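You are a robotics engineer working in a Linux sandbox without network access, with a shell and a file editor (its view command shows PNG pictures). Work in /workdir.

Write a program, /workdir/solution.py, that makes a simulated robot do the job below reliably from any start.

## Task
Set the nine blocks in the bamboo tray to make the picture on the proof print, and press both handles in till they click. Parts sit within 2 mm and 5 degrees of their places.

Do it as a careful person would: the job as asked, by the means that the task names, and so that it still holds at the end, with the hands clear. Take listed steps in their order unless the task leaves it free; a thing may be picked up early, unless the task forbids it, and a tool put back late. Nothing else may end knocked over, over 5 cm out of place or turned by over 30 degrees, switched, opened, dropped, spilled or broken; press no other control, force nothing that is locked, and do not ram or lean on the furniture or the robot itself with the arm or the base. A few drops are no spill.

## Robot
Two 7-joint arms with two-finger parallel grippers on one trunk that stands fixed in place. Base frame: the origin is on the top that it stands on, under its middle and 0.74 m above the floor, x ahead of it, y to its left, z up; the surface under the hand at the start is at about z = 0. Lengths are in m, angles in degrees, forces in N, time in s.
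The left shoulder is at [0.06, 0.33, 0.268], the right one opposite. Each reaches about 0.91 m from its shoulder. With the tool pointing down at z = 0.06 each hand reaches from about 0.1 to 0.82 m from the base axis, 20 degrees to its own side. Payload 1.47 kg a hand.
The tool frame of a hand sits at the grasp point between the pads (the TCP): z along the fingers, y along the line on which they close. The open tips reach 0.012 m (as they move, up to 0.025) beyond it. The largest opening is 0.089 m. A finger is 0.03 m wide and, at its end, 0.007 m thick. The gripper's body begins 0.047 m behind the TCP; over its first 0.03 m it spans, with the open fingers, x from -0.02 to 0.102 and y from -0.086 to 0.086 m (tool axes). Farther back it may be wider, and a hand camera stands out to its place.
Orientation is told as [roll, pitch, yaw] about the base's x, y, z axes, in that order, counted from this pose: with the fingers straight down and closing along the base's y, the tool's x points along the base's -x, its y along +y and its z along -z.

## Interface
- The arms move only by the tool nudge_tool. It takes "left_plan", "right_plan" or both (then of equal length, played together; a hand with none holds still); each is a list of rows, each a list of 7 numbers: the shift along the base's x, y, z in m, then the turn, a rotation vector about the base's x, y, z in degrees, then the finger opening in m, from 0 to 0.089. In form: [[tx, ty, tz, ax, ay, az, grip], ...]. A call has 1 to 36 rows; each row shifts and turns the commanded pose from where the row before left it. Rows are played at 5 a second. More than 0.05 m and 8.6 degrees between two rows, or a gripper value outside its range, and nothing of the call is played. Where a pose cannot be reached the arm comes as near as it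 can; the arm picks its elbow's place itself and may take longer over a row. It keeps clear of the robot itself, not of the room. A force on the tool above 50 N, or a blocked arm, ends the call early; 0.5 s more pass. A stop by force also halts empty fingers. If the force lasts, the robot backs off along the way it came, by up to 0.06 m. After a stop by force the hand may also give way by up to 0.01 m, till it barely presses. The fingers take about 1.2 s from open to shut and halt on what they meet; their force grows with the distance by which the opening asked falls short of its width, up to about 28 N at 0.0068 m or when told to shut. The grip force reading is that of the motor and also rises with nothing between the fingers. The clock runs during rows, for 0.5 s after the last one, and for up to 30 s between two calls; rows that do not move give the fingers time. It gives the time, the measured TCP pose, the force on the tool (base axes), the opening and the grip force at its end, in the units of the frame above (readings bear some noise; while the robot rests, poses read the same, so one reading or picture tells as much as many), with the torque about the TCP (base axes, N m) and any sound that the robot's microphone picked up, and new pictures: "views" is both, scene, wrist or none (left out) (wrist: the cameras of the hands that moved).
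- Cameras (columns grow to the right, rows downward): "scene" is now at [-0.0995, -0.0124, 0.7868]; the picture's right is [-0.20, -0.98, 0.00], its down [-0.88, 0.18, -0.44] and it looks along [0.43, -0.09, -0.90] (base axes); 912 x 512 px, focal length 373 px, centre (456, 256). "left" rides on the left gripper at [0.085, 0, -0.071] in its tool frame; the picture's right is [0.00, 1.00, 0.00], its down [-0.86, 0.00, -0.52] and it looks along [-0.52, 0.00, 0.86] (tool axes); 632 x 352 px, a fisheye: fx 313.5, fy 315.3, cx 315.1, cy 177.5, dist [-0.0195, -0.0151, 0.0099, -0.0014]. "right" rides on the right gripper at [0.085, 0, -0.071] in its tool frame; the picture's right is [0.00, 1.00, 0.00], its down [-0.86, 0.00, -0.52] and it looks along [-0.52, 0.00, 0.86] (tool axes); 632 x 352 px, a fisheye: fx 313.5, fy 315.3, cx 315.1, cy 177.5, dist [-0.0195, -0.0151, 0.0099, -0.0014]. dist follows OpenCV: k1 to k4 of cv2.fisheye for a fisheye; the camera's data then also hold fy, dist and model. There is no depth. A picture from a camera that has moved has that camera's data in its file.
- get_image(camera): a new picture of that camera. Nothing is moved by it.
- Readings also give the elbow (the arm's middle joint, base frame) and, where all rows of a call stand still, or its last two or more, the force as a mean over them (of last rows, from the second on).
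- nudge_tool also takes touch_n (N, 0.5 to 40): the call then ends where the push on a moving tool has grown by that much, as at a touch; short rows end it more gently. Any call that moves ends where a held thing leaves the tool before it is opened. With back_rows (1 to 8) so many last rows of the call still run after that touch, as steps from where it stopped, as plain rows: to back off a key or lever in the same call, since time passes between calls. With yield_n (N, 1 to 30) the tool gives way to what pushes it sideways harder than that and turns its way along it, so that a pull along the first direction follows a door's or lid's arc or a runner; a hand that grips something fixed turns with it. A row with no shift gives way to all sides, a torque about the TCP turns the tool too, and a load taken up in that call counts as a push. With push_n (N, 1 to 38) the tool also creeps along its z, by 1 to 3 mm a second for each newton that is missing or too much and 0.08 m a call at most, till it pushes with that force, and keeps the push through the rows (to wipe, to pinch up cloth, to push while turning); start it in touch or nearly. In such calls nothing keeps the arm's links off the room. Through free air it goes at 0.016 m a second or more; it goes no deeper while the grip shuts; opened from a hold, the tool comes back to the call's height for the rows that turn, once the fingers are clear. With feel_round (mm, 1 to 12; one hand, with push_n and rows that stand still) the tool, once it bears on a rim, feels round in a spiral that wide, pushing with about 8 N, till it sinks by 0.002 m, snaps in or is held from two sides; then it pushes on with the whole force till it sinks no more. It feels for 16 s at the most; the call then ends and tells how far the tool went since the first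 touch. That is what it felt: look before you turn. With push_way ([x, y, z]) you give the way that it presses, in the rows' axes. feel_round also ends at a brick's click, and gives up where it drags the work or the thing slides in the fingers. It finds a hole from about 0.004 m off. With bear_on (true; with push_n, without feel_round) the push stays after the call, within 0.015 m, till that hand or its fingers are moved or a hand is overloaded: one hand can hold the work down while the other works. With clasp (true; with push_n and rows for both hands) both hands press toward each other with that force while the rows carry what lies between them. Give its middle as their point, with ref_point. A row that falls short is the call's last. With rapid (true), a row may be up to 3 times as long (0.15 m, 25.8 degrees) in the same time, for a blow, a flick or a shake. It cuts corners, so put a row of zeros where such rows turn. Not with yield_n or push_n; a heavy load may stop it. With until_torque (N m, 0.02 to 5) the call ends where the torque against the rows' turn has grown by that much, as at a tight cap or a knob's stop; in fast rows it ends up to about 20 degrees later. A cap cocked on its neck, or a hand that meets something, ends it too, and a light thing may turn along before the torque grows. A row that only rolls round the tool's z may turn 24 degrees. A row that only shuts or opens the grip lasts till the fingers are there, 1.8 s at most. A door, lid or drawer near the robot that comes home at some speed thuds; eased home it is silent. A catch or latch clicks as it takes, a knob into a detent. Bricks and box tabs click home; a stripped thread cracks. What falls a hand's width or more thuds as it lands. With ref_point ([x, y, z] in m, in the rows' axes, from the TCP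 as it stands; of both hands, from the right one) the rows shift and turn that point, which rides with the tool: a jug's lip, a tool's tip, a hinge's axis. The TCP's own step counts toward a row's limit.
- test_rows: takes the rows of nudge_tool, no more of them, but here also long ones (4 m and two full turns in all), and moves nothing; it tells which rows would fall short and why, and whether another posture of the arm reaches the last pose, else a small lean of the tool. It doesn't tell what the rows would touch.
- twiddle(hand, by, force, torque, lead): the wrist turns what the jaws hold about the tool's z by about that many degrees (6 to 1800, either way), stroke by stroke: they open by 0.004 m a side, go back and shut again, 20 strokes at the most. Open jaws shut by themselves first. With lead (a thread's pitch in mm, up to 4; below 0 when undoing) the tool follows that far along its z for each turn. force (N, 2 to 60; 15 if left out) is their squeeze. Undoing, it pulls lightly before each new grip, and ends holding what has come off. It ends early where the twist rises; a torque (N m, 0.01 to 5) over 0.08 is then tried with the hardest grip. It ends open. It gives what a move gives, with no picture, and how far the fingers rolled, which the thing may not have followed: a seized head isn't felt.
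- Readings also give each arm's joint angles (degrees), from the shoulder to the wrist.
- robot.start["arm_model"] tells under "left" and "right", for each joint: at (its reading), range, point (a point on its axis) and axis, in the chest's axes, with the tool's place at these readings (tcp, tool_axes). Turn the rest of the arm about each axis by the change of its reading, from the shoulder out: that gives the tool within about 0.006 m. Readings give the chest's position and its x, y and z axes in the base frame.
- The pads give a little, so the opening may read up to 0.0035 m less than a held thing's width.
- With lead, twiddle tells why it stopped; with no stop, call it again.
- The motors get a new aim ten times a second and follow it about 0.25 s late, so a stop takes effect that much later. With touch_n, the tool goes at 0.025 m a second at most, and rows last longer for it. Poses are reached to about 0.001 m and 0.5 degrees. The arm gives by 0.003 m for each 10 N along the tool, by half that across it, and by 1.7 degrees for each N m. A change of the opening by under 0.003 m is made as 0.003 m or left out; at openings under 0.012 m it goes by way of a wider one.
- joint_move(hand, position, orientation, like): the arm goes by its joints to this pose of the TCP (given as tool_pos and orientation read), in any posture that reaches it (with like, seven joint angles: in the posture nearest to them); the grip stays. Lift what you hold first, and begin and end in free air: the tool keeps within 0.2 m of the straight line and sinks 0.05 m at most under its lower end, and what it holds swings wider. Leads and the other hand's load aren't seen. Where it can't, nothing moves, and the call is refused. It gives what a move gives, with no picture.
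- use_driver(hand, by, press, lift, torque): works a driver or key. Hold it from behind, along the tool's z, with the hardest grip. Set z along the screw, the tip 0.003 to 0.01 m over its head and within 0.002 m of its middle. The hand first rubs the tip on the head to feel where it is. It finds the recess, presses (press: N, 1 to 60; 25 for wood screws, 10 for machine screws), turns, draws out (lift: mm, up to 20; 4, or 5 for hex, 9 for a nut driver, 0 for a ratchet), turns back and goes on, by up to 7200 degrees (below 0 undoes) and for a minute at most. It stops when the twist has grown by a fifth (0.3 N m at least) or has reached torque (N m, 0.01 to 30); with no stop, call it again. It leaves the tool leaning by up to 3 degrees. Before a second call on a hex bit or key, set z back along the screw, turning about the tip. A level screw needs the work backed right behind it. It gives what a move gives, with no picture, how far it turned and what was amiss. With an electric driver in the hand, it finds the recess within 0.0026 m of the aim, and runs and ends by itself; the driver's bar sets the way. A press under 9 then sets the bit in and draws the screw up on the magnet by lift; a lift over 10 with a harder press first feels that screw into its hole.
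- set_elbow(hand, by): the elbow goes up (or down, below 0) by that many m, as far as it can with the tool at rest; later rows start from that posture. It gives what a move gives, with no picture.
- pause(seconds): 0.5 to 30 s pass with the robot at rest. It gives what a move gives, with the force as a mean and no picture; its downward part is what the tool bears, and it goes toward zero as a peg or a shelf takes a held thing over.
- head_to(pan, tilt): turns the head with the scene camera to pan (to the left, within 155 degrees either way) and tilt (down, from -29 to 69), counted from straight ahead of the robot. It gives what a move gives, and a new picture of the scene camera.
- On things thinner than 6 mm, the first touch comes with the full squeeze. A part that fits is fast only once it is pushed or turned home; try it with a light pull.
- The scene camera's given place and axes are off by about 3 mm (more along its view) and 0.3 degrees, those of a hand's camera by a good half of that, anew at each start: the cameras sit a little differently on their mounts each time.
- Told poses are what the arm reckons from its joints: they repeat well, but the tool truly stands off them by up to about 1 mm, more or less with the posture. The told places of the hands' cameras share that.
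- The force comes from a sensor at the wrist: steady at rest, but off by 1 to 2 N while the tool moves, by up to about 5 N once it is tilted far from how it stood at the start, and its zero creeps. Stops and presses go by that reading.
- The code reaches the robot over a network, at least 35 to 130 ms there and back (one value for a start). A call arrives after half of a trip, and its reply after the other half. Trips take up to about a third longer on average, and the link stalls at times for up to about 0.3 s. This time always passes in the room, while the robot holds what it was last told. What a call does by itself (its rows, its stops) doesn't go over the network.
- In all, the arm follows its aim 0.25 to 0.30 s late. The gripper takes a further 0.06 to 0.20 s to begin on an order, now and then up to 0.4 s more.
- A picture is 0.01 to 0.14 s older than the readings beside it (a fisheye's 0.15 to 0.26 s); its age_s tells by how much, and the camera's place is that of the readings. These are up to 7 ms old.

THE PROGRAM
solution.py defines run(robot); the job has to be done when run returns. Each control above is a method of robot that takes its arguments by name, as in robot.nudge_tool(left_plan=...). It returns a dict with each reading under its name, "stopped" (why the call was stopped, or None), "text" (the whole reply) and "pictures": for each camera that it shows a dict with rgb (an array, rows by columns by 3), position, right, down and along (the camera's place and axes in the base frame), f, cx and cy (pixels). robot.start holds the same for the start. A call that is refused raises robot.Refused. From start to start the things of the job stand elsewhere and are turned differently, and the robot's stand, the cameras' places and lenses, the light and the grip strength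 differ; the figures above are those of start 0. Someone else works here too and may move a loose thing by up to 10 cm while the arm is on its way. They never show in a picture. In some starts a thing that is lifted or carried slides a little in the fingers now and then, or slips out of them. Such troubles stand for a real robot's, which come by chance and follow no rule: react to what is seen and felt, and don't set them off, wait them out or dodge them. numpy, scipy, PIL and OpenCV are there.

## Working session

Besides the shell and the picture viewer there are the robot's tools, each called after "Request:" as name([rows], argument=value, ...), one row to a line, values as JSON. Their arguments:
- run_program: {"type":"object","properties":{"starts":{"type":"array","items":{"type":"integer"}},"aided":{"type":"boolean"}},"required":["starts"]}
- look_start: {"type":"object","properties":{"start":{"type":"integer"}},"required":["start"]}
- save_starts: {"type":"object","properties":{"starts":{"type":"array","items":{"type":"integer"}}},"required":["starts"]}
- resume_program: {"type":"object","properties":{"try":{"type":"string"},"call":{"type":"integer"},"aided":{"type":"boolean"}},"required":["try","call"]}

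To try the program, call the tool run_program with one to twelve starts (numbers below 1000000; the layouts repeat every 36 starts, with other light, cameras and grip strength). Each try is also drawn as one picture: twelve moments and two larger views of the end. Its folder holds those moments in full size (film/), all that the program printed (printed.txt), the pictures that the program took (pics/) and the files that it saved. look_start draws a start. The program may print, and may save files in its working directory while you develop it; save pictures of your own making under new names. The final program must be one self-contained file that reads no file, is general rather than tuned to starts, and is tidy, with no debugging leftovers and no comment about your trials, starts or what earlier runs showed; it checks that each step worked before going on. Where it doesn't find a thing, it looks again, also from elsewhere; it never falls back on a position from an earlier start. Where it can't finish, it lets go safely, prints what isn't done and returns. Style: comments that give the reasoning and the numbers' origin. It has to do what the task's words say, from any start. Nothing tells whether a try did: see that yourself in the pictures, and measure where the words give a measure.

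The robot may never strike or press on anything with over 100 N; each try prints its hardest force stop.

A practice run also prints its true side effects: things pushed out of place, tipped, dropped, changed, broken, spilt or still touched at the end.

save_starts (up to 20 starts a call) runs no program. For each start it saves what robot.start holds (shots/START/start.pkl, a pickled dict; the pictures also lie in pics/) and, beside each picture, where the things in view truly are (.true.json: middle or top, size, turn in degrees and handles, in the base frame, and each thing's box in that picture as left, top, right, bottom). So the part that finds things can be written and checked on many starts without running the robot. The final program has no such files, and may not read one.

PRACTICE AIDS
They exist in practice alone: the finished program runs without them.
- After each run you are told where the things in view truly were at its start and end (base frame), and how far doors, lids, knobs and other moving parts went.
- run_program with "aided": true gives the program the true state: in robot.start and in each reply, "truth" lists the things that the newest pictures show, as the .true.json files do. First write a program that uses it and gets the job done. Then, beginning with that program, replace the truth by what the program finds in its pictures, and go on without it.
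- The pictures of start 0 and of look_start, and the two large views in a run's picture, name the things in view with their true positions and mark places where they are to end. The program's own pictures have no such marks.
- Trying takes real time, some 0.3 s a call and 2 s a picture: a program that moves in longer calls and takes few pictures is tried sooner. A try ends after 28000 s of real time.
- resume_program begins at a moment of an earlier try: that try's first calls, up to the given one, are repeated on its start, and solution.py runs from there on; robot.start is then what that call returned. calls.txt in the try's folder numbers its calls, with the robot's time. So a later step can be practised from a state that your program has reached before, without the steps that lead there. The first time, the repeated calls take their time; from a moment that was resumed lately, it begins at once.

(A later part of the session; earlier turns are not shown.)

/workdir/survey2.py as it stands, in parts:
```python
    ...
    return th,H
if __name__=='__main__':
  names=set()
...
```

View /workdir/tmp/m1.jpg

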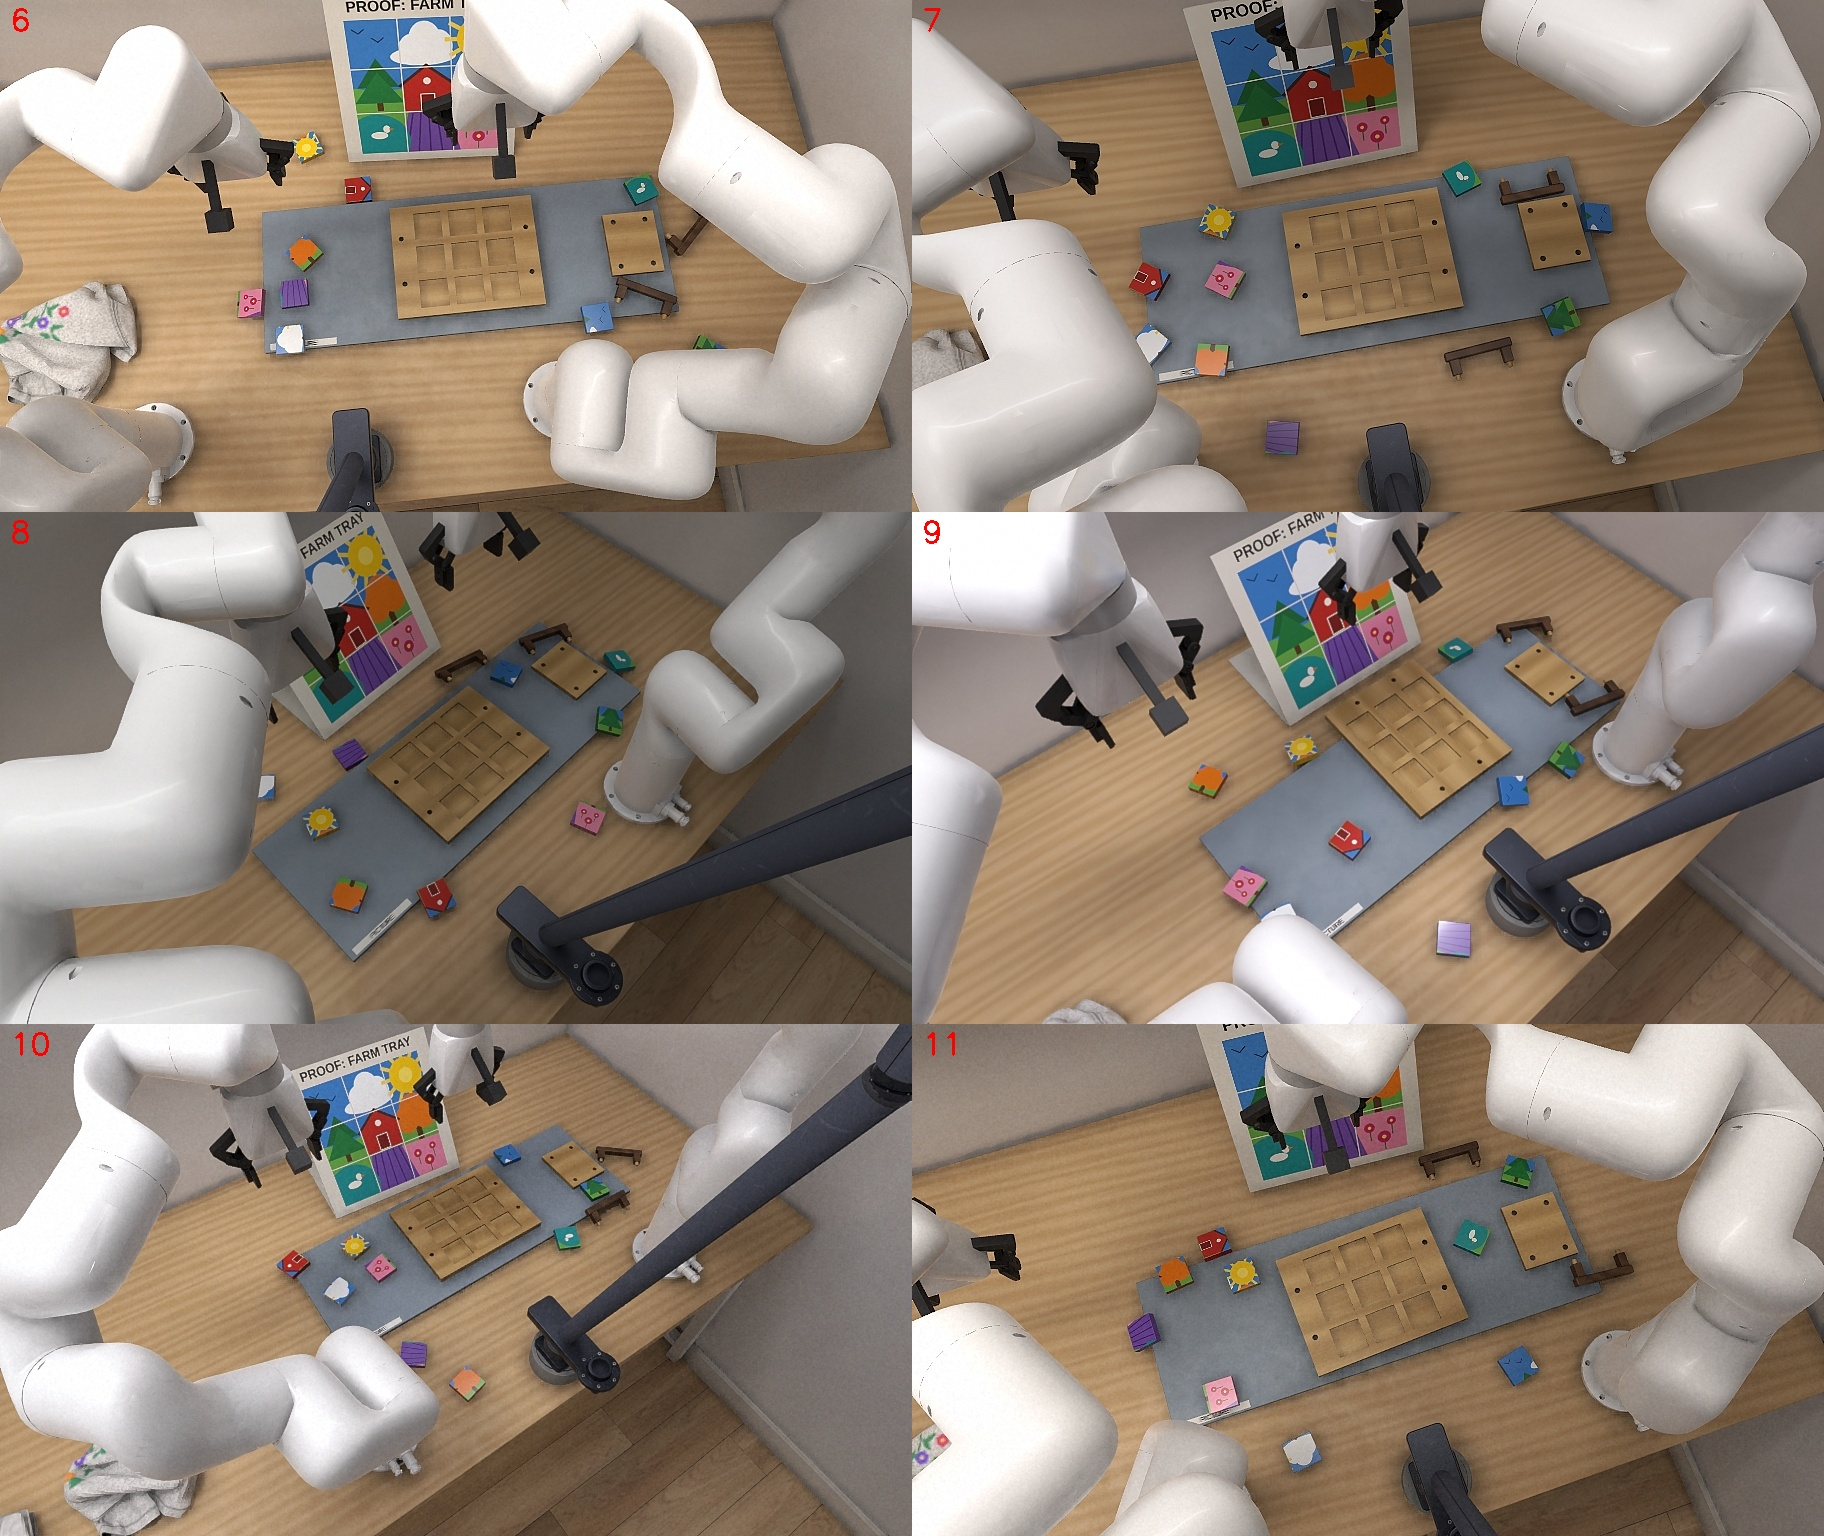

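```bash
cd /workdir; cat > lib0.py <<'E'
import numpy as np, cv2, pickle
from scipy.spatial.transform import Rotation as Rot
R0=np.diag([-1.,1.,-1.])
def rpy(r,p,y): return Rot.from_euler('xyz',[r,p,y],degrees=True).as_matrix()@R0
class Bot:
    def __init__(s,robot):
        s.r=robot; s.last=robot.start; s.grip={'left':.089,'right':.089}; s.n=0
    def pose(s,h): return np.array(s.last[h+'_tool_pos']), rpy(*s.last[h+'_orientation'])
    def go(s,h,p=None,R=None,grip=None,step=.04,ang=8,rv=None,**kw):
        p0,Ra=s.pose(h)
        p=p0 if p is None else np.array(p,float); R=Ra if R is None else R
        if grip is not None: s.grip[h]=grip
        d=p-p0; w=np.degrees(Rot.from_matrix(R@Ra.T).as_rotvec()) if rv is None else np.array(rv,float)
        n=int(max(1,np.ceil(np.linalg.norm(d)/step),np.ceil(np.linalg.norm(w)/ang)))
        rows=[[*(d/n),*(w/n),s.grip[h]]]*n
        rows=[[float(v) for v in r] for r in rows]
        for i in range(0,n,36):
            s.last=s.r.nudge_tool(**{h+'_plan':rows[i:i+36]},**kw)
            if s.last['stopped']: break
        print(h,'want',p.round(4),'got',s.last[h+'_tool_pos'],s.last[h+'_orientation'],'w',s.last[h+'_grip_width'],'F',s.last[h+'_ft_force'],'q',s.last[h+'_joint angles'],'t',s.last['time'],s.last['stopped'])
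        return s.last
    def snap(s,c,tag=''):
        s.last=s.r.pause(seconds=0.5)
        r=s.r.get_image(camera=c)
        d={k:v for k,v in r.items() if k!='pictures'}; d.update({k:v for k,v in s.last.items() if k not in d and k!='pictures'}); d['pic']=r['pictures'][c]; d['cam']=c
        pickle.dump(d,open(f'snap{s.n:03d}_{tag}.pkl','wb')); s.n+=1
        return r
E
cat > exp1.py <<'E'
def run(robot):
    b=Bot(robot)
    b.go('left',[.3,.40,.30])
    b.go('right',[.36,-.05,.30])
    r=b.snap('right','a'); print(r['text']); print(r.keys())
    b.go('right',[.36,-.05,.15]); b.snap('right','tray')
    b.go('right',[.31,-.05,.08]); b.snap('right','tray')
    b.go('right',[.29,-.11,.06]); b.snap('right','tray')
    b.go('right',[.29,.02,.06]); b.snap('right','tray')
    b.go('right',[.265,-.05,.12],rpy(0,0,-90)); b.snap('right','tray')
    b.go('right',[.265,-.12,.07],rpy(0,0,-90)); b.snap('right','tray')
    b.go('right',[.346,-.33,.07],rpy(0,0,-90)); b.snap('right','handle')
    b.go('right',[.346,-.33,.07],rpy(0,0,-165)); b.snap('right','handle')
    b.go('right',[.30,-.31,.07],rpy(0,0,-165)); b.snap('right','handle')
    b.go('right',[.346,-.31,.12],rpy(0,0,-75)); b.snap('right','handle')
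    b.go('right',[.32,-.05,.25],rpy(0,0,-20))
    b.go('right',[.36,.0,.20],rpy(0,-30,0)); b.snap('right','print')
    b.go('right',[.3,-.25,.25],rpy(0,0,-40))
    b.go('left',[.33,.17,.12],rpy(0,0,10)); b.snap('left','blocks')
    b.go('left',[.26,.15,.06],rpy(0,0,10)); b.snap('left','blocks')
    b.go('left',[.24,.29,.08],rpy(0,0,30)); b.snap('left','blocks')
    b.go('left',[.40,.33,.06],rpy(0,0,30))
    for g in (.089,.07,.058,.046,.03,.014,0):
        b.go('left',grip=g); b.snap('left','grip')
        b.go('left',[.40,.33,.035])
        r=b.go('left',[.40,.33,.0],step=.002,touch_n=3)
        b.go('left',[.40,.33,.06])
    print(r['text'])
E
cat lib0.py exp1.py > solution.py
```

```text
(no output)
```

Request:
run_program(starts=[0], aided=true)

```text
start 0: the program ran to its end; ended at 101 s after 91 calls; force stops 0; side effects: none; picture: runs/004_start0/film.png
truly, at the start (base frame, m): bamboo tray middle [0.265, -0.05, 0.019], turned -90.0 degrees; blue picture block middle [-0.01, -0.202, 0.006], turned 151.0 degrees; white picture block middle [0.315, 0.131, 0.017], turned -159.0 degrees; yellow picture block middle [0.222, 0.151, 0.017], turned -48.0 degrees; green picture block middle [0.243, -0.212, 0.017], turned 83.0 degrees; red picture block middle [0.418, 0.148, 0.006], turned -171.0 degrees; orange picture block middle [0.145, 0.125, 0.017], turned 13.0 degrees; teal picture block middle [0.297, -0.472, 0.006], turned 91.0 degrees; purple picture block middle [0.206, 0.303, 0.016], turned -63.0 degrees; pink picture block middle [0.291, 0.259, 0.017], turned -5.0 degrees; tray handle middle [0.198, -0.44, 0.013], turned -57.0 degrees; tray handle middle [0.346, -0.308, 0.018], turned 15.0 degrees; proof print middle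 [0.556, 0.012, 0.133], turned -90.0 degrees; picture work board middle [0.26, -0.05, 0.011], turned -90.0 degrees
truly, at the end (base frame, m): bamboo tray middle [0.265, -0.05, 0.019], turned -90.0 degrees; blue picture block middle [-0.01, -0.202, 0.006], turned 151.0 degrees; white picture block middle [0.315, 0.131, 0.017], turned -159.0 degrees; yellow picture block middle [0.222, 0.151, 0.017], turned -48.0 degrees; green picture block middle [0.243, -0.212, 0.017], turned 83.0 degrees; red picture block middle [0.418, 0.148, 0.006], turned -171.0 degrees; orange picture block middle [0.145, 0.125, 0.017], turned 13.0 degrees; teal picture block middle [0.297, -0.472, 0.006], turned 91.0 degrees; purple picture block middle [0.206, 0.303, 0.016], turned -63.0 degrees; pink picture block middle [0.291, 0.259, 0.017], turned -5.0 degrees; tray handle middle [0.198, -0.44, 0.013], turned -57.0 degrees; tray handle middle [0.346, -0.308, 0.018], turned 15.0 degrees; picture work board middle [0.26, -0.05, 0.011], turned -90.0 degrees; proof print middle [0.556, 0.012, 0.133], turned -90.0 degrees; white printed t-shirt middle [0.186, 0.615, 0.024], its own corners (two of the hem, then the upper outer ends) [[0.179, 0.645, 0.001], [0.167, 0.623, 0.001], [0.21, 0.566, 0.001], [0.106, 0.631, 0.007]], the middle of its top edge [0.247, 0.616, 0.01], 23% lying open
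 [0.1, 0.2, -0.1] q [66.3, -13.7, -70.1, 154.6, -24.6, 32.4, -132.0] t 88.7 None
left want [0.4   0.33  0.035] got [0.3999, 0.33, 0.0354] [0.1, 0.0, 30.2] w 0.014 F [0.2, -0.2, -0.1] q [85.6, -4.7, -87.7, 155.5, -11.3, 25.1, -141.6] t 90.9 None
left want [0.4  0.33 0.  ] got [0.3998, 0.3303, 0.0251] [0.1, 0.0, 30.1] w 0.014 F [0.1, -0.1, 0.9] q [102.6, -7.9, -106.2, 155.2, -19.2, 23.8, -136.0] t 92.9 stopped in row 7 (left hand): the force on the tool changed by as much as was asked; the commanded pose now lies on the row's line, as far along as the tool got
left want [0.4  0.33 0.06] got [0.4004, 0.3299, 0.0599] [0.0, -0.1, 30.1] w 0.014 F [0.0, -0.3, -0.2] q [66.1, -13.2, -69.5, 154.4, -23.6, 32.4, -132.5] t 93.9 None
left want [0.4004 0.3299 0.0599] got [0.4004, 0.33, 0.0598] [0.1, -0.1, 30.1] w 0.0 F [-0.1, -0.2, -0.1] q [66.2, -13.1, -69.6, 154.4, -23.5, 32.5, -132.6] t 95.2 None
left want [0.4   0.33  0.035] got [0.3998, 0.3301, 0.0358] [0.1, -0.1, 30.1] w 0.0 F [-0.2, 0.1, 0.0] q [79.0, -2.1, -79.9, 155.7, -5.2, 24.8, -146.1] t 97.5 None
left want [0.4  0.33 0.  ] got [0.4002, 0.3302, 0.0247] [0.1, -0.1, 30.1] w 0.0 F [0.1, -0.3, 0.9] q [73.1, 6.8, -70.0, 155.3, 16.1, 23.1, -161.5] t 99.6 stopped in row 8 (left hand): the force on the tool changed by as much as was asked; the commanded pose now lies on the row's line, as far along as the tool got
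left want [0.4  0.33 0.06] got [0.3991, 0.3292, 0.0595] [0.0, -0.2, 30.2] w 0.0 F [0.1, -0.2, -0.2] q [65.6, -13.2, -69.0, 154.7, -23.7, 32.2, -132.4] t 100.7 None
time: 99.6
left_tool_pos: [0.4002, 0.3302, 0.0247]
left_orientation: [0.1, -0.1, 30.1]
left_ft_force: [0.1, -0.3, 0.9]
left_torque: [0.0, 0.01, 0.01]
left_grip_width: 0.0
left_gripper_force: 20.9
left_joint angles: [73.1, 6.8, -70.0, 155.3, 16.1, 23.1, -161.5]
left_elbow: [0.1219, 0.2939, 0.5571]
right_tool_pos: [0.3006, -0.249, 0.25]
right_orientation: [0.0, -0.2, -39.8]
right_ft_force: [0.0, -0.5, -0.4]
right_torque: [0.08, -0.01, 0.01]
right_grip_width: 0.0888
right_gripper_force: 0.1
right_joint angles: [35.3, -47.1, -12.7, 150.5, -9.8, 76.0, -111.3]
right_elbow: [-0.0801, -0.4432, 0.505]
left joints allow a turn about the tool's z of: [20.0, -360.0]
chest position: [0.0002, -0.0001, 0.2679]
chest axes: [[1.0, 0.0, 0.0], [0.0, 1.0, 0.0], [0.0, 0.0, 1.0]]
head pan, tilt: [-11.5, 64.2]
stopped in row 8 (left hand): the force on the tool changed by as much as was asked; the commanded pose now lies on the row's line, as far along as the tool got
```

```bash
cd /workdir/runs/004_start0; ls . pics; cut -c1-230 printed.txt | head -75; head -5 calls.txt
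```

```text
.:
calls.txt
film
film.png
pics
printed.txt
snap000_a.pkl
snap001_tray.pkl
snap002_tray.pkl
snap003_tray.pkl
snap004_tray.pkl
snap005_tray.pkl
snap006_tray.pkl
snap007_handle.pkl
snap008_handle.pkl
snap009_handle.pkl
snap010_handle.pkl
snap011_print.pkl
snap012_blocks.pkl
snap013_blocks.pkl
snap014_blocks.pkl
snap015_grip.pkl
snap016_grip.pkl
snap017_grip.pkl
snap018_grip.pkl
snap019_grip.pkl
snap020_grip.pkl
snap021_grip.pkl
solution.py

pics:
000_left.json
000_left.png
000_right.json
000_right.png
000_scene.json
000_scene.png
004_right.json
004_right.png
008_right.json
008_right.png
011_right.json
011_right.png
015_right.json
015_right.png
018_right.json
018_right.png
022_right.json
022_right.png
025_right.json
025_right.png
029_right.json
029_right.png
033_right.json
033_right.png
036_right.json
036_right.png
040_right.json
040_right.png
045_right.json
045_right.png
050_left.json
050_left.png
053_left.json
053_left.png
057_left.json
057_left.png
061_left.json
061_left.png
069_left.json
069_left.png
076_left.json
076_left.png
083_left.json
083_left.png
090_left.json
090_left.png
097_left.json
097_left.png
104_left.json
104_left.png
left want [0.3 0.4 0.3] got [0.2998, 0.3998, 0.2993] [-0.1, 0.0, 0.0] w 0.0888 F [0.2, 0.1, 0.1] q [45.1, -63.6, -35.2, 140.1, -31.3, 97.3, -156.7] t 1.4 None
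right want [ 0.36 -0.05  0.3 ] got [0.3596, -0.0503, 0.2998] [0.1, -0.2, 0.0] w 0.0888 F [-0.1, -0.1, -0.3] q [30.9, -13.8, 10.8, 119.3, 2.6, 74.1, -139.3] t 2.6 None
taken
dict_keys(['stopped', 'text', 'taken', 'truth', 'pictures'])
right want [ 0.36 -0.05  0.15] got [0.3597, -0.05, 0.1497] [-0.1, 0.1, 0.0] w 0.0888 F [-0.1, -0.3, 0.2] q [31.1, -5.2, 11.8, 136.4, 1.4, 48.8, -138.0] t 5.2 None
right want [ 0.31 -0.05  0.08] got [0.3104, -0.0501, 0.0799] [0.0, 0.0, -0.1] w 0.0888 F [0.3, 0.1, 0.2] q [33.4, -2.6, 14.8, 147.5, 1.1, 35.0, -132.6] t 7.7 None
right want [ 0.29 -0.11  0.06] got [0.2891, -0.1103, 0.0597] [0.1, 0.0, 0.0] w 0.0888 F [-0.1, -0.2, 0.1] q [32.3, -9.6, 12.2, 159.6, 4.2, 29.7, -139.2] t 9.9 None
right want [0.29 0.02 0.06] got [0.2904, 0.0206, 0.0599] [-0.1, 0.0, 0.0] w 0.0888 F [0.2, 0.1, 0.0] q [37.5, 8.3, 18.9, 139.0, -4.9, 33.4, -119.6] t 12.6 None
right want [ 0.265 -0.05   0.12 ] got [0.2657, -0.0498, 0.1205] [0.2, 0.1, -90.3] w 0.0888 F [0.1, 0.2, 0.2] q [34.2, -14.7, 19.9, 150.9, 7.1, 42.9, -41.3] t 16.8 None
right want [ 0.265 -0.12   0.07 ] got [0.2656, -0.1202, 0.0697] [0.0, 0.0, -90.2] w 0.0888 F [-0.3, -0.2, -0.2] q [32.3, -16.7, 14.9, 163.7, 8.0, 32.7, -50.0] t 19.2 None
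right want [ 0.346 -0.33   0.07 ] got [0.3462, -0.3294, 0.0696] [-0.3, 0.0, -89.9] w 0.0888 F [0.2, -0.2, -0.2] q [10.3, -17.9, -11.5, 164.9, -6.4, 33.2, -85.3] t 23.0 None
right want [ 0.346 -0.33   0.07 ] got [0.3451, -0.331, 0.07] [0.0, 0.0, -165.0] w 0.0888 F [0.0, -0.1, 0.1] q [-1.5, -18.2, 1.5, 165.4, 0.8, 32.8, -15.7] t 27.6 None
right want [ 0.3  -0.31  0.07] got [0.2996, -0.3099, 0.0708] [0.2, 0.1, -164.9] w 0.0888 F [0.0, -0.1, 0.1] q [1.9, -29.9, 4.0, 173.8, 3.1, 36.0, -12.2] t 29.9 None
right want [ 0.346 -0.31   0.12 ] got [0.3461, -0.3101, 0.1193] [-0.1, 0.0, -74.9] w 0.0888 F [-0.1, -0.2, -0.4] q [18.5, -27.8, -15.6, 161.6, -10.1, 45.8, -93.4] t 34.1 None
right want [ 0.32 -0.05  0.25] got [0.3202, -0.0505, 0.2503] [-0.1, -0.3, -20.2] w 0.0888 F [-0.1, -0.2, -0.1] q [46.9, -17.7, 0.2, 131.3, -0.2, 66.4, -112.6] t 38.3 None
right want [0.36 0.   0.2 ] got [0.3598, 0.0001, 0.2005] [-0.1, -29.6, 0.2] w 0.0888 F [0.2, 0.2, -0.4] q [43.8, -12.2, 11.8, 141.1, -35.8, 39.0, -98.7] t 39.9 None
right want [ 0.3  -0.25  0.25] got [0.3005, -0.2499, 0.2501] [0.0, -0.2, -39.8] w 0.0888 F [0.0, 0.0, -0.2] q [35.2, -47.2, -12.8, 150.5, -9.8, 76.1, -111.4] t 43.9 None
left want [0.33 0.17 0.12] got [0.3296, 0.1709, 0.121] [0.1, 0.1, 9.9] w 0.0888 F [0.1, 0.0, 0.0] q [66.3, -25.7, -37.1, 156.3, -21.1, 46.9, -123.3] t 46.1 None
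left want [0.26 0.15 0.06] got [0.2599, 0.1495, 0.0601] [0.2, -0.1, 9.9] w 0.0888 F [0.1, 0.0, -0.1] q [68.7, -21.8, -31.7, 168.0, -21.6, 32.8, -112.8] t 48.5 None
left want [0.24 0.29 0.08] got [0.2398, 0.2891, 0.08] [-0.3, 0.2, 30.0] w 0.0888 F [-0.1, -0.1, -0.1] q [37.1, -60.7, -39.1, 181.1, -39.2, 59.7, -112.2] t 51.1 None
left want [0.4  0.33 0.06] got [0.4005, 0.3309, 0.0598] [0.0, 0.2, 30.1] w 0.0888 F [-0.1, -0.1, 0.5] q [69.1, -14.7, -73.0, 153.9, -26.0, 33.3, -131.1] t 54.1 None
left want [0.4005 0.3309 0.0598] got [0.3998, 0.331, 0.06] [-0.1, 0.1, 30.1] w 0.0888 F [0.1, 0.0, 0.0] q [68.7, -14.8, -72.8, 154.1, -26.3, 33.2, -131.0] t 54.9 None
left want [0.4   0.33  0.035] got [0.4006, 0.3295, 0.0346] [-0.1, 0.2, 30.1] w 0.0888 F [0.2, -0.1, -0.1] q [89.7, -6.0, -92.2, 155.2, -13.7, 25.3, -140.0] t 57.0 None
left want [0.4  0.33 0.  ] got [0.4007, 0.3285, 0.0123] [0.1, -0.1, 30.1] w 0.0892 F [-0.7, 0.4, 1.8] q [112.3, -12.1, -117.6, 154.4, -29.3, 22.6, -128.4] t 60.3 stopped in row 14 (left hand): the force on the tool changed by as m
left want [0.4  0.33 0.06] got [0.3993, 0.3313, 0.0593] [0.1, -0.2, 30.1] w 0.0888 F [0.0, -0.6, -0.1] q [63.8, -12.3, -67.2, 154.7, -22.1, 31.9, -133.9] t 61.4 None
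left want [0.3993 0.3313 0.0593] got [0.3999, 0.3315, 0.0603] [0.1, -0.1, 30.2] w 0.0699 F [-0.1, -0.1, -0.1] q [63.9, -12.4, -67.3, 154.5, -22.1, 32.2, -133.8] t 62.6 None
left want [0.4   0.33  0.035] got [0.3998, 0.3298, 0.0353] [0.1, 0.0, 30.2] w 0.0699 F [0.0, -0.2, 0.1] q [77.2, -1.3, -77.7, 155.7, -3.4, 24.7, -147.2] t 64.7 None
left want [0.4  0.33 0.  ] got [0.4001, 0.3294, 0.0188] [0.0, -0.1, 30.2] w 0.0699 F [0.0, 0.0, 1.0] q [68.7, 8.4, -64.6, 155.2, 20.1, 22.3, -164.2] t 67.3 stopped in row 10 (left hand): the force on the tool changed by as much as
left want [0.4  0.33 0.06] got [0.3995, 0.3303, 0.0602] [0.0, -0.2, 30.3] w 0.0699 F [0.3, -0.5, 0.1] q [64.5, -12.9, -67.9, 154.7, -23.2, 32.2, -132.8] t 68.4 None
left want [0.3995 0.3303 0.0602] got [0.3997, 0.3301, 0.0604] [0.0, -0.2, 30.3] w 0.058 F [0.2, -0.1, 0.0] q [64.5, -12.8, -67.9, 154.6, -22.9, 32.2, -132.9] t 69.4 None
left want [0.4   0.33  0.035] got [0.4007, 0.3303, 0.0352] [-0.1, -0.1, 30.3] w 0.058 F [0.2, -0.1, 0.1] q [80.1, -1.2, -80.7, 155.7, -2.9, 24.5, -147.6] t 71.5 None
left want [0.4  0.33 0.  ] got [0.4015, 0.3299, 0.023] [0.0, 0.0, 30.4] w 0.0492 F [-3.1, -1.2, 8.9] q [71.3, 7.7, -67.8, 154.9, 18.5, 23.2, -163.0] t 73.9 stopped in row 9 (left hand): the force on the tool changed by as much as 
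left want [0.4  0.33 0.06] got [0.3986, 0.3303, 0.0584] [0.0, 0.0, 30.0] w 0.0584 F [0.0, -0.4, -0.2] q [67.2, -13.8, -71.1, 154.6, -24.9, 32.4, -131.9] t 74.9 None
left want [0.3986 0.3303 0.0584] got [0.3983, 0.3308, 0.0585] [0.0, 0.0, 30.0] w 0.0465 F [0.0, -0.2, -0.1] q [67.0, -13.9, -71.0, 154.6, -24.9, 32.5, -132.0] t 75.9 None
left want [0.4   0.33  0.035] got [0.4002, 0.33, 0.0356] [0.0, 0.1, 30.0] w 0.0465 F [0.0, -0.4, -0.3] q [86.1, -5.5, -88.5, 155.4, -12.8, 25.4, -140.8] t 78.0 None
left want [0.4  0.33 0.  ] got [0.3999, 0.3299, 0.0234] [0.0, 0.0, 30.0] w 0.0465 F [0.2, 0.3, 0.7] q [103.9, -8.8, -107.9, 155.1, -21.3, 23.6, -134.6] t 80.1 stopped in row 7 (left hand): the force on the tool changed by as much 
left want [0.4  0.33 0.06] got [0.4004, 0.3297, 0.0598] [0.0, -0.1, 30.0] w 0.0465 F [0.5, -0.2, -0.1] q [64.6, -12.2, -67.7, 154.5, -21.6, 32.0, -134.1] t 81.1 None
left want [0.4004 0.3297 0.0598] got [0.4002, 0.3298, 0.0601] [0.0, 0.0, 30.1] w 0.0304 F [0.1, 0.0, -0.2] q [64.5, -12.3, -67.7, 154.5, -21.8, 32.1, -134.0] t 82.3 None
left want [0.4   0.33  0.035] got [0.4005, 0.3295, 0.0356] [-0.1, 0.0, 30.1] w 0.0304 F [0.0, -0.2, 0.1] q [78.5, -1.3, -79.0, 155.6, -2.7, 24.7, -147.9] t 84.3 None
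left want [0.4  0.33 0.  ] got [0.4011, 0.3288, 0.0254] [0.0, -0.1, 30.1] w 0.0232 F [0.3, -1.1, 1.8] q [73.3, 6.4, -70.1, 155.3, 15.3, 23.1, -160.7] t 86.3 stopped in row 7 (left hand): the force on the tool changed by as much as
left want [0.4  0.33 0.06] got [0.3989, 0.3309, 0.0593] [0.0, -0.2, 30.2] w 0.0299 F [-0.1, 0.0, -0.2] q [66.2, -13.7, -70.0, 154.7, -24.8, 32.4, -131.8] t 87.5 None
left want [0.3989 0.3309 0.0593] got [0.399, 0.3309, 0.0593] [0.0, -0.1, 30.2] w 0.014 F [0.1, 0.2, -0.1] q [66.3, -13.7, -70.1, 154.6, -24.6, 32.4, -132.0] t 88.7 None
left want [0.4   0.33  0.035] got [0.3999, 0.33, 0.0354] [0.1, 0.0, 30.2] w 0.014 F [0.2, -0.2, -0.1] q [85.6, -4.7, -87.7, 155.5, -11.3, 25.1, -141.6] t 90.9 None
left want [0.4  0.33 0.  ] got [0.3998, 0.3303, 0.0251] [0.1, 0.0, 30.1] w 0.014 F [0.1, -0.1, 0.9] q [102.6, -7.9, -106.2, 155.2, -19.2, 23.8, -136.0] t 92.9 stopped in row 7 (left hand): the force on the tool changed by as much 
left want [0.4  0.33 0.06] got [0.4004, 0.3299, 0.0599] [0.0, -0.1, 30.1] w 0.014 F [0.0, -0.3, -0.2] q [66.1, -13.2, -69.5, 154.4, -23.6, 32.4, -132.5] t 93.9 None
left want [0.4004 0.3299 0.0599] got [0.4004, 0.33, 0.0598] [0.1, -0.1, 30.1] w 0.0 F [-0.1, -0.2, -0.1] q [66.2, -13.1, -69.6, 154.4, -23.5, 32.5, -132.6] t 95.2 None
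left want [0.4   0.33  0.035] got [0.3998, 0.3301, 0.0358] [0.1, -0.1, 30.1] w 0.0 F [-0.2, 0.1, 0.0] q [79.0, -2.1, -79.9, 155.7, -5.2, 24.8, -146.1] t 97.5 None
left want [0.4  0.33 0.  ] got [0.4002, 0.3302, 0.0247] [0.1, -0.1, 30.1] w 0.0 F [0.1, -0.3, 0.9] q [73.1, 6.8, -70.0, 155.3, 16.1, 23.1, -161.5] t 99.6 stopped in row 8 (left hand): the force on the tool changed by as much as wa
left want [0.4  0.33 0.06] got [0.3991, 0.3292, 0.0595] [0.0, -0.2, 30.2] w 0.0 F [0.1, -0.2, -0.2] q [65.6, -13.2, -69.0, 154.7, -23.7, 32.2, -132.4] t 100.7 None
time: 99.6
left_tool_pos: [0.4002, 0.3302, 0.0247]
left_orientation: [0.1, -0.1, 30.1]
left_ft_force: [0.1, -0.3, 0.9]
left_torque: [0.0, 0.01, 0.01]
left_grip_width: 0.0
left_gripper_force: 20.9
left_joint angles: [73.1, 6.8, -70.0, 155.3, 16.1, 23.1, -161.5]
left_elbow: [0.1219, 0.2939, 0.5571]
right_tool_pos: [0.3006, -0.249, 0.25]
right_orientation: [0.0, -0.2, -39.8]
right_ft_force: [0.0, -0.5, -0.4]
right_torque: [0.08, -0.01, 0.01]
right_grip_width: 0.0888
right_gripper_force: 0.1
right_joint angles: [35.3, -47.1, -12.7, 150.5, -9.8, 76.0, -111.3]
right_elbow: [-0.0801, -0.4432, 0.505]
left joints allow a turn about the tool's z of: [20.0, -360.0]
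chest position: [0.0002, -0.0001, 0.2679]
chest axes: [[1.0, 0.0, 0.0], [0.0, 1.0, 0.0], [0.0, 0.0, 1.0]]
head pan, tilt: [-11.5, 64.2]
stopped in row 8 (left hand): the force on the tool changed by as much as was asked; the commanded pose now lies on the row's line, as far along as the tool got
1 1.4 s nudge_tool
2 2.6 s nudge_tool
3 3.7 s pause
4 3.8 s get_image
5 5.2 s nudge_tool
```

```bash
cd /workdir; cat > mont.py <<'E'
import sys,cv2,numpy as np
def mont(files,out,cols=2,scale=1.0):
    ims=[]
    for f in files:
        im=cv2.imread(f) if isinstance(f,str) else f.copy()
        if scale!=1: im=cv2.resize(im,None,fx=scale,fy=scale,interpolation=cv2.INTER_CUBIC if scale>1 else cv2.INTER_AREA)
        if isinstance(f,str): cv2.putText(im,f.split('/')[-1][:-4],(5,15),0,.5,(0,255,255),1)
        ims.append(im)
    h=max(i.shape[0] for i in ims); w=max(i.shape[1] for i in ims)
    ims=[cv2.copyMakeBorder(i,0,h-i.shape[0],0,w-i.shape[1],cv2.BORDER_CONSTANT) for i in ims]
    while len(ims)%cols: ims.append(np.zeros_like(ims[0]))
    cv2.imwrite(out,np.vstack([np.hstack(ims[i:i+cols]) for i in range(0,len(ims),cols)]),[cv2.IMWRITE_JPEG_QUALITY,92])
if __name__=='__main__':
    mont(sys.argv[4:],sys.argv[1],int(sys.argv[2]),float(sys.argv[3]))
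E
P=runs/004_start0/pics; python3 mont.py tmp/a.jpg 2 1.4 $P/0{08,11,15,18,22,25}_right.png;  python3 mont.py tmp/b.jpg 2 1.4 $P/0{29,33,36,45}_right.png $P/0{53,57}_left.png
```

```text
(no output)
```

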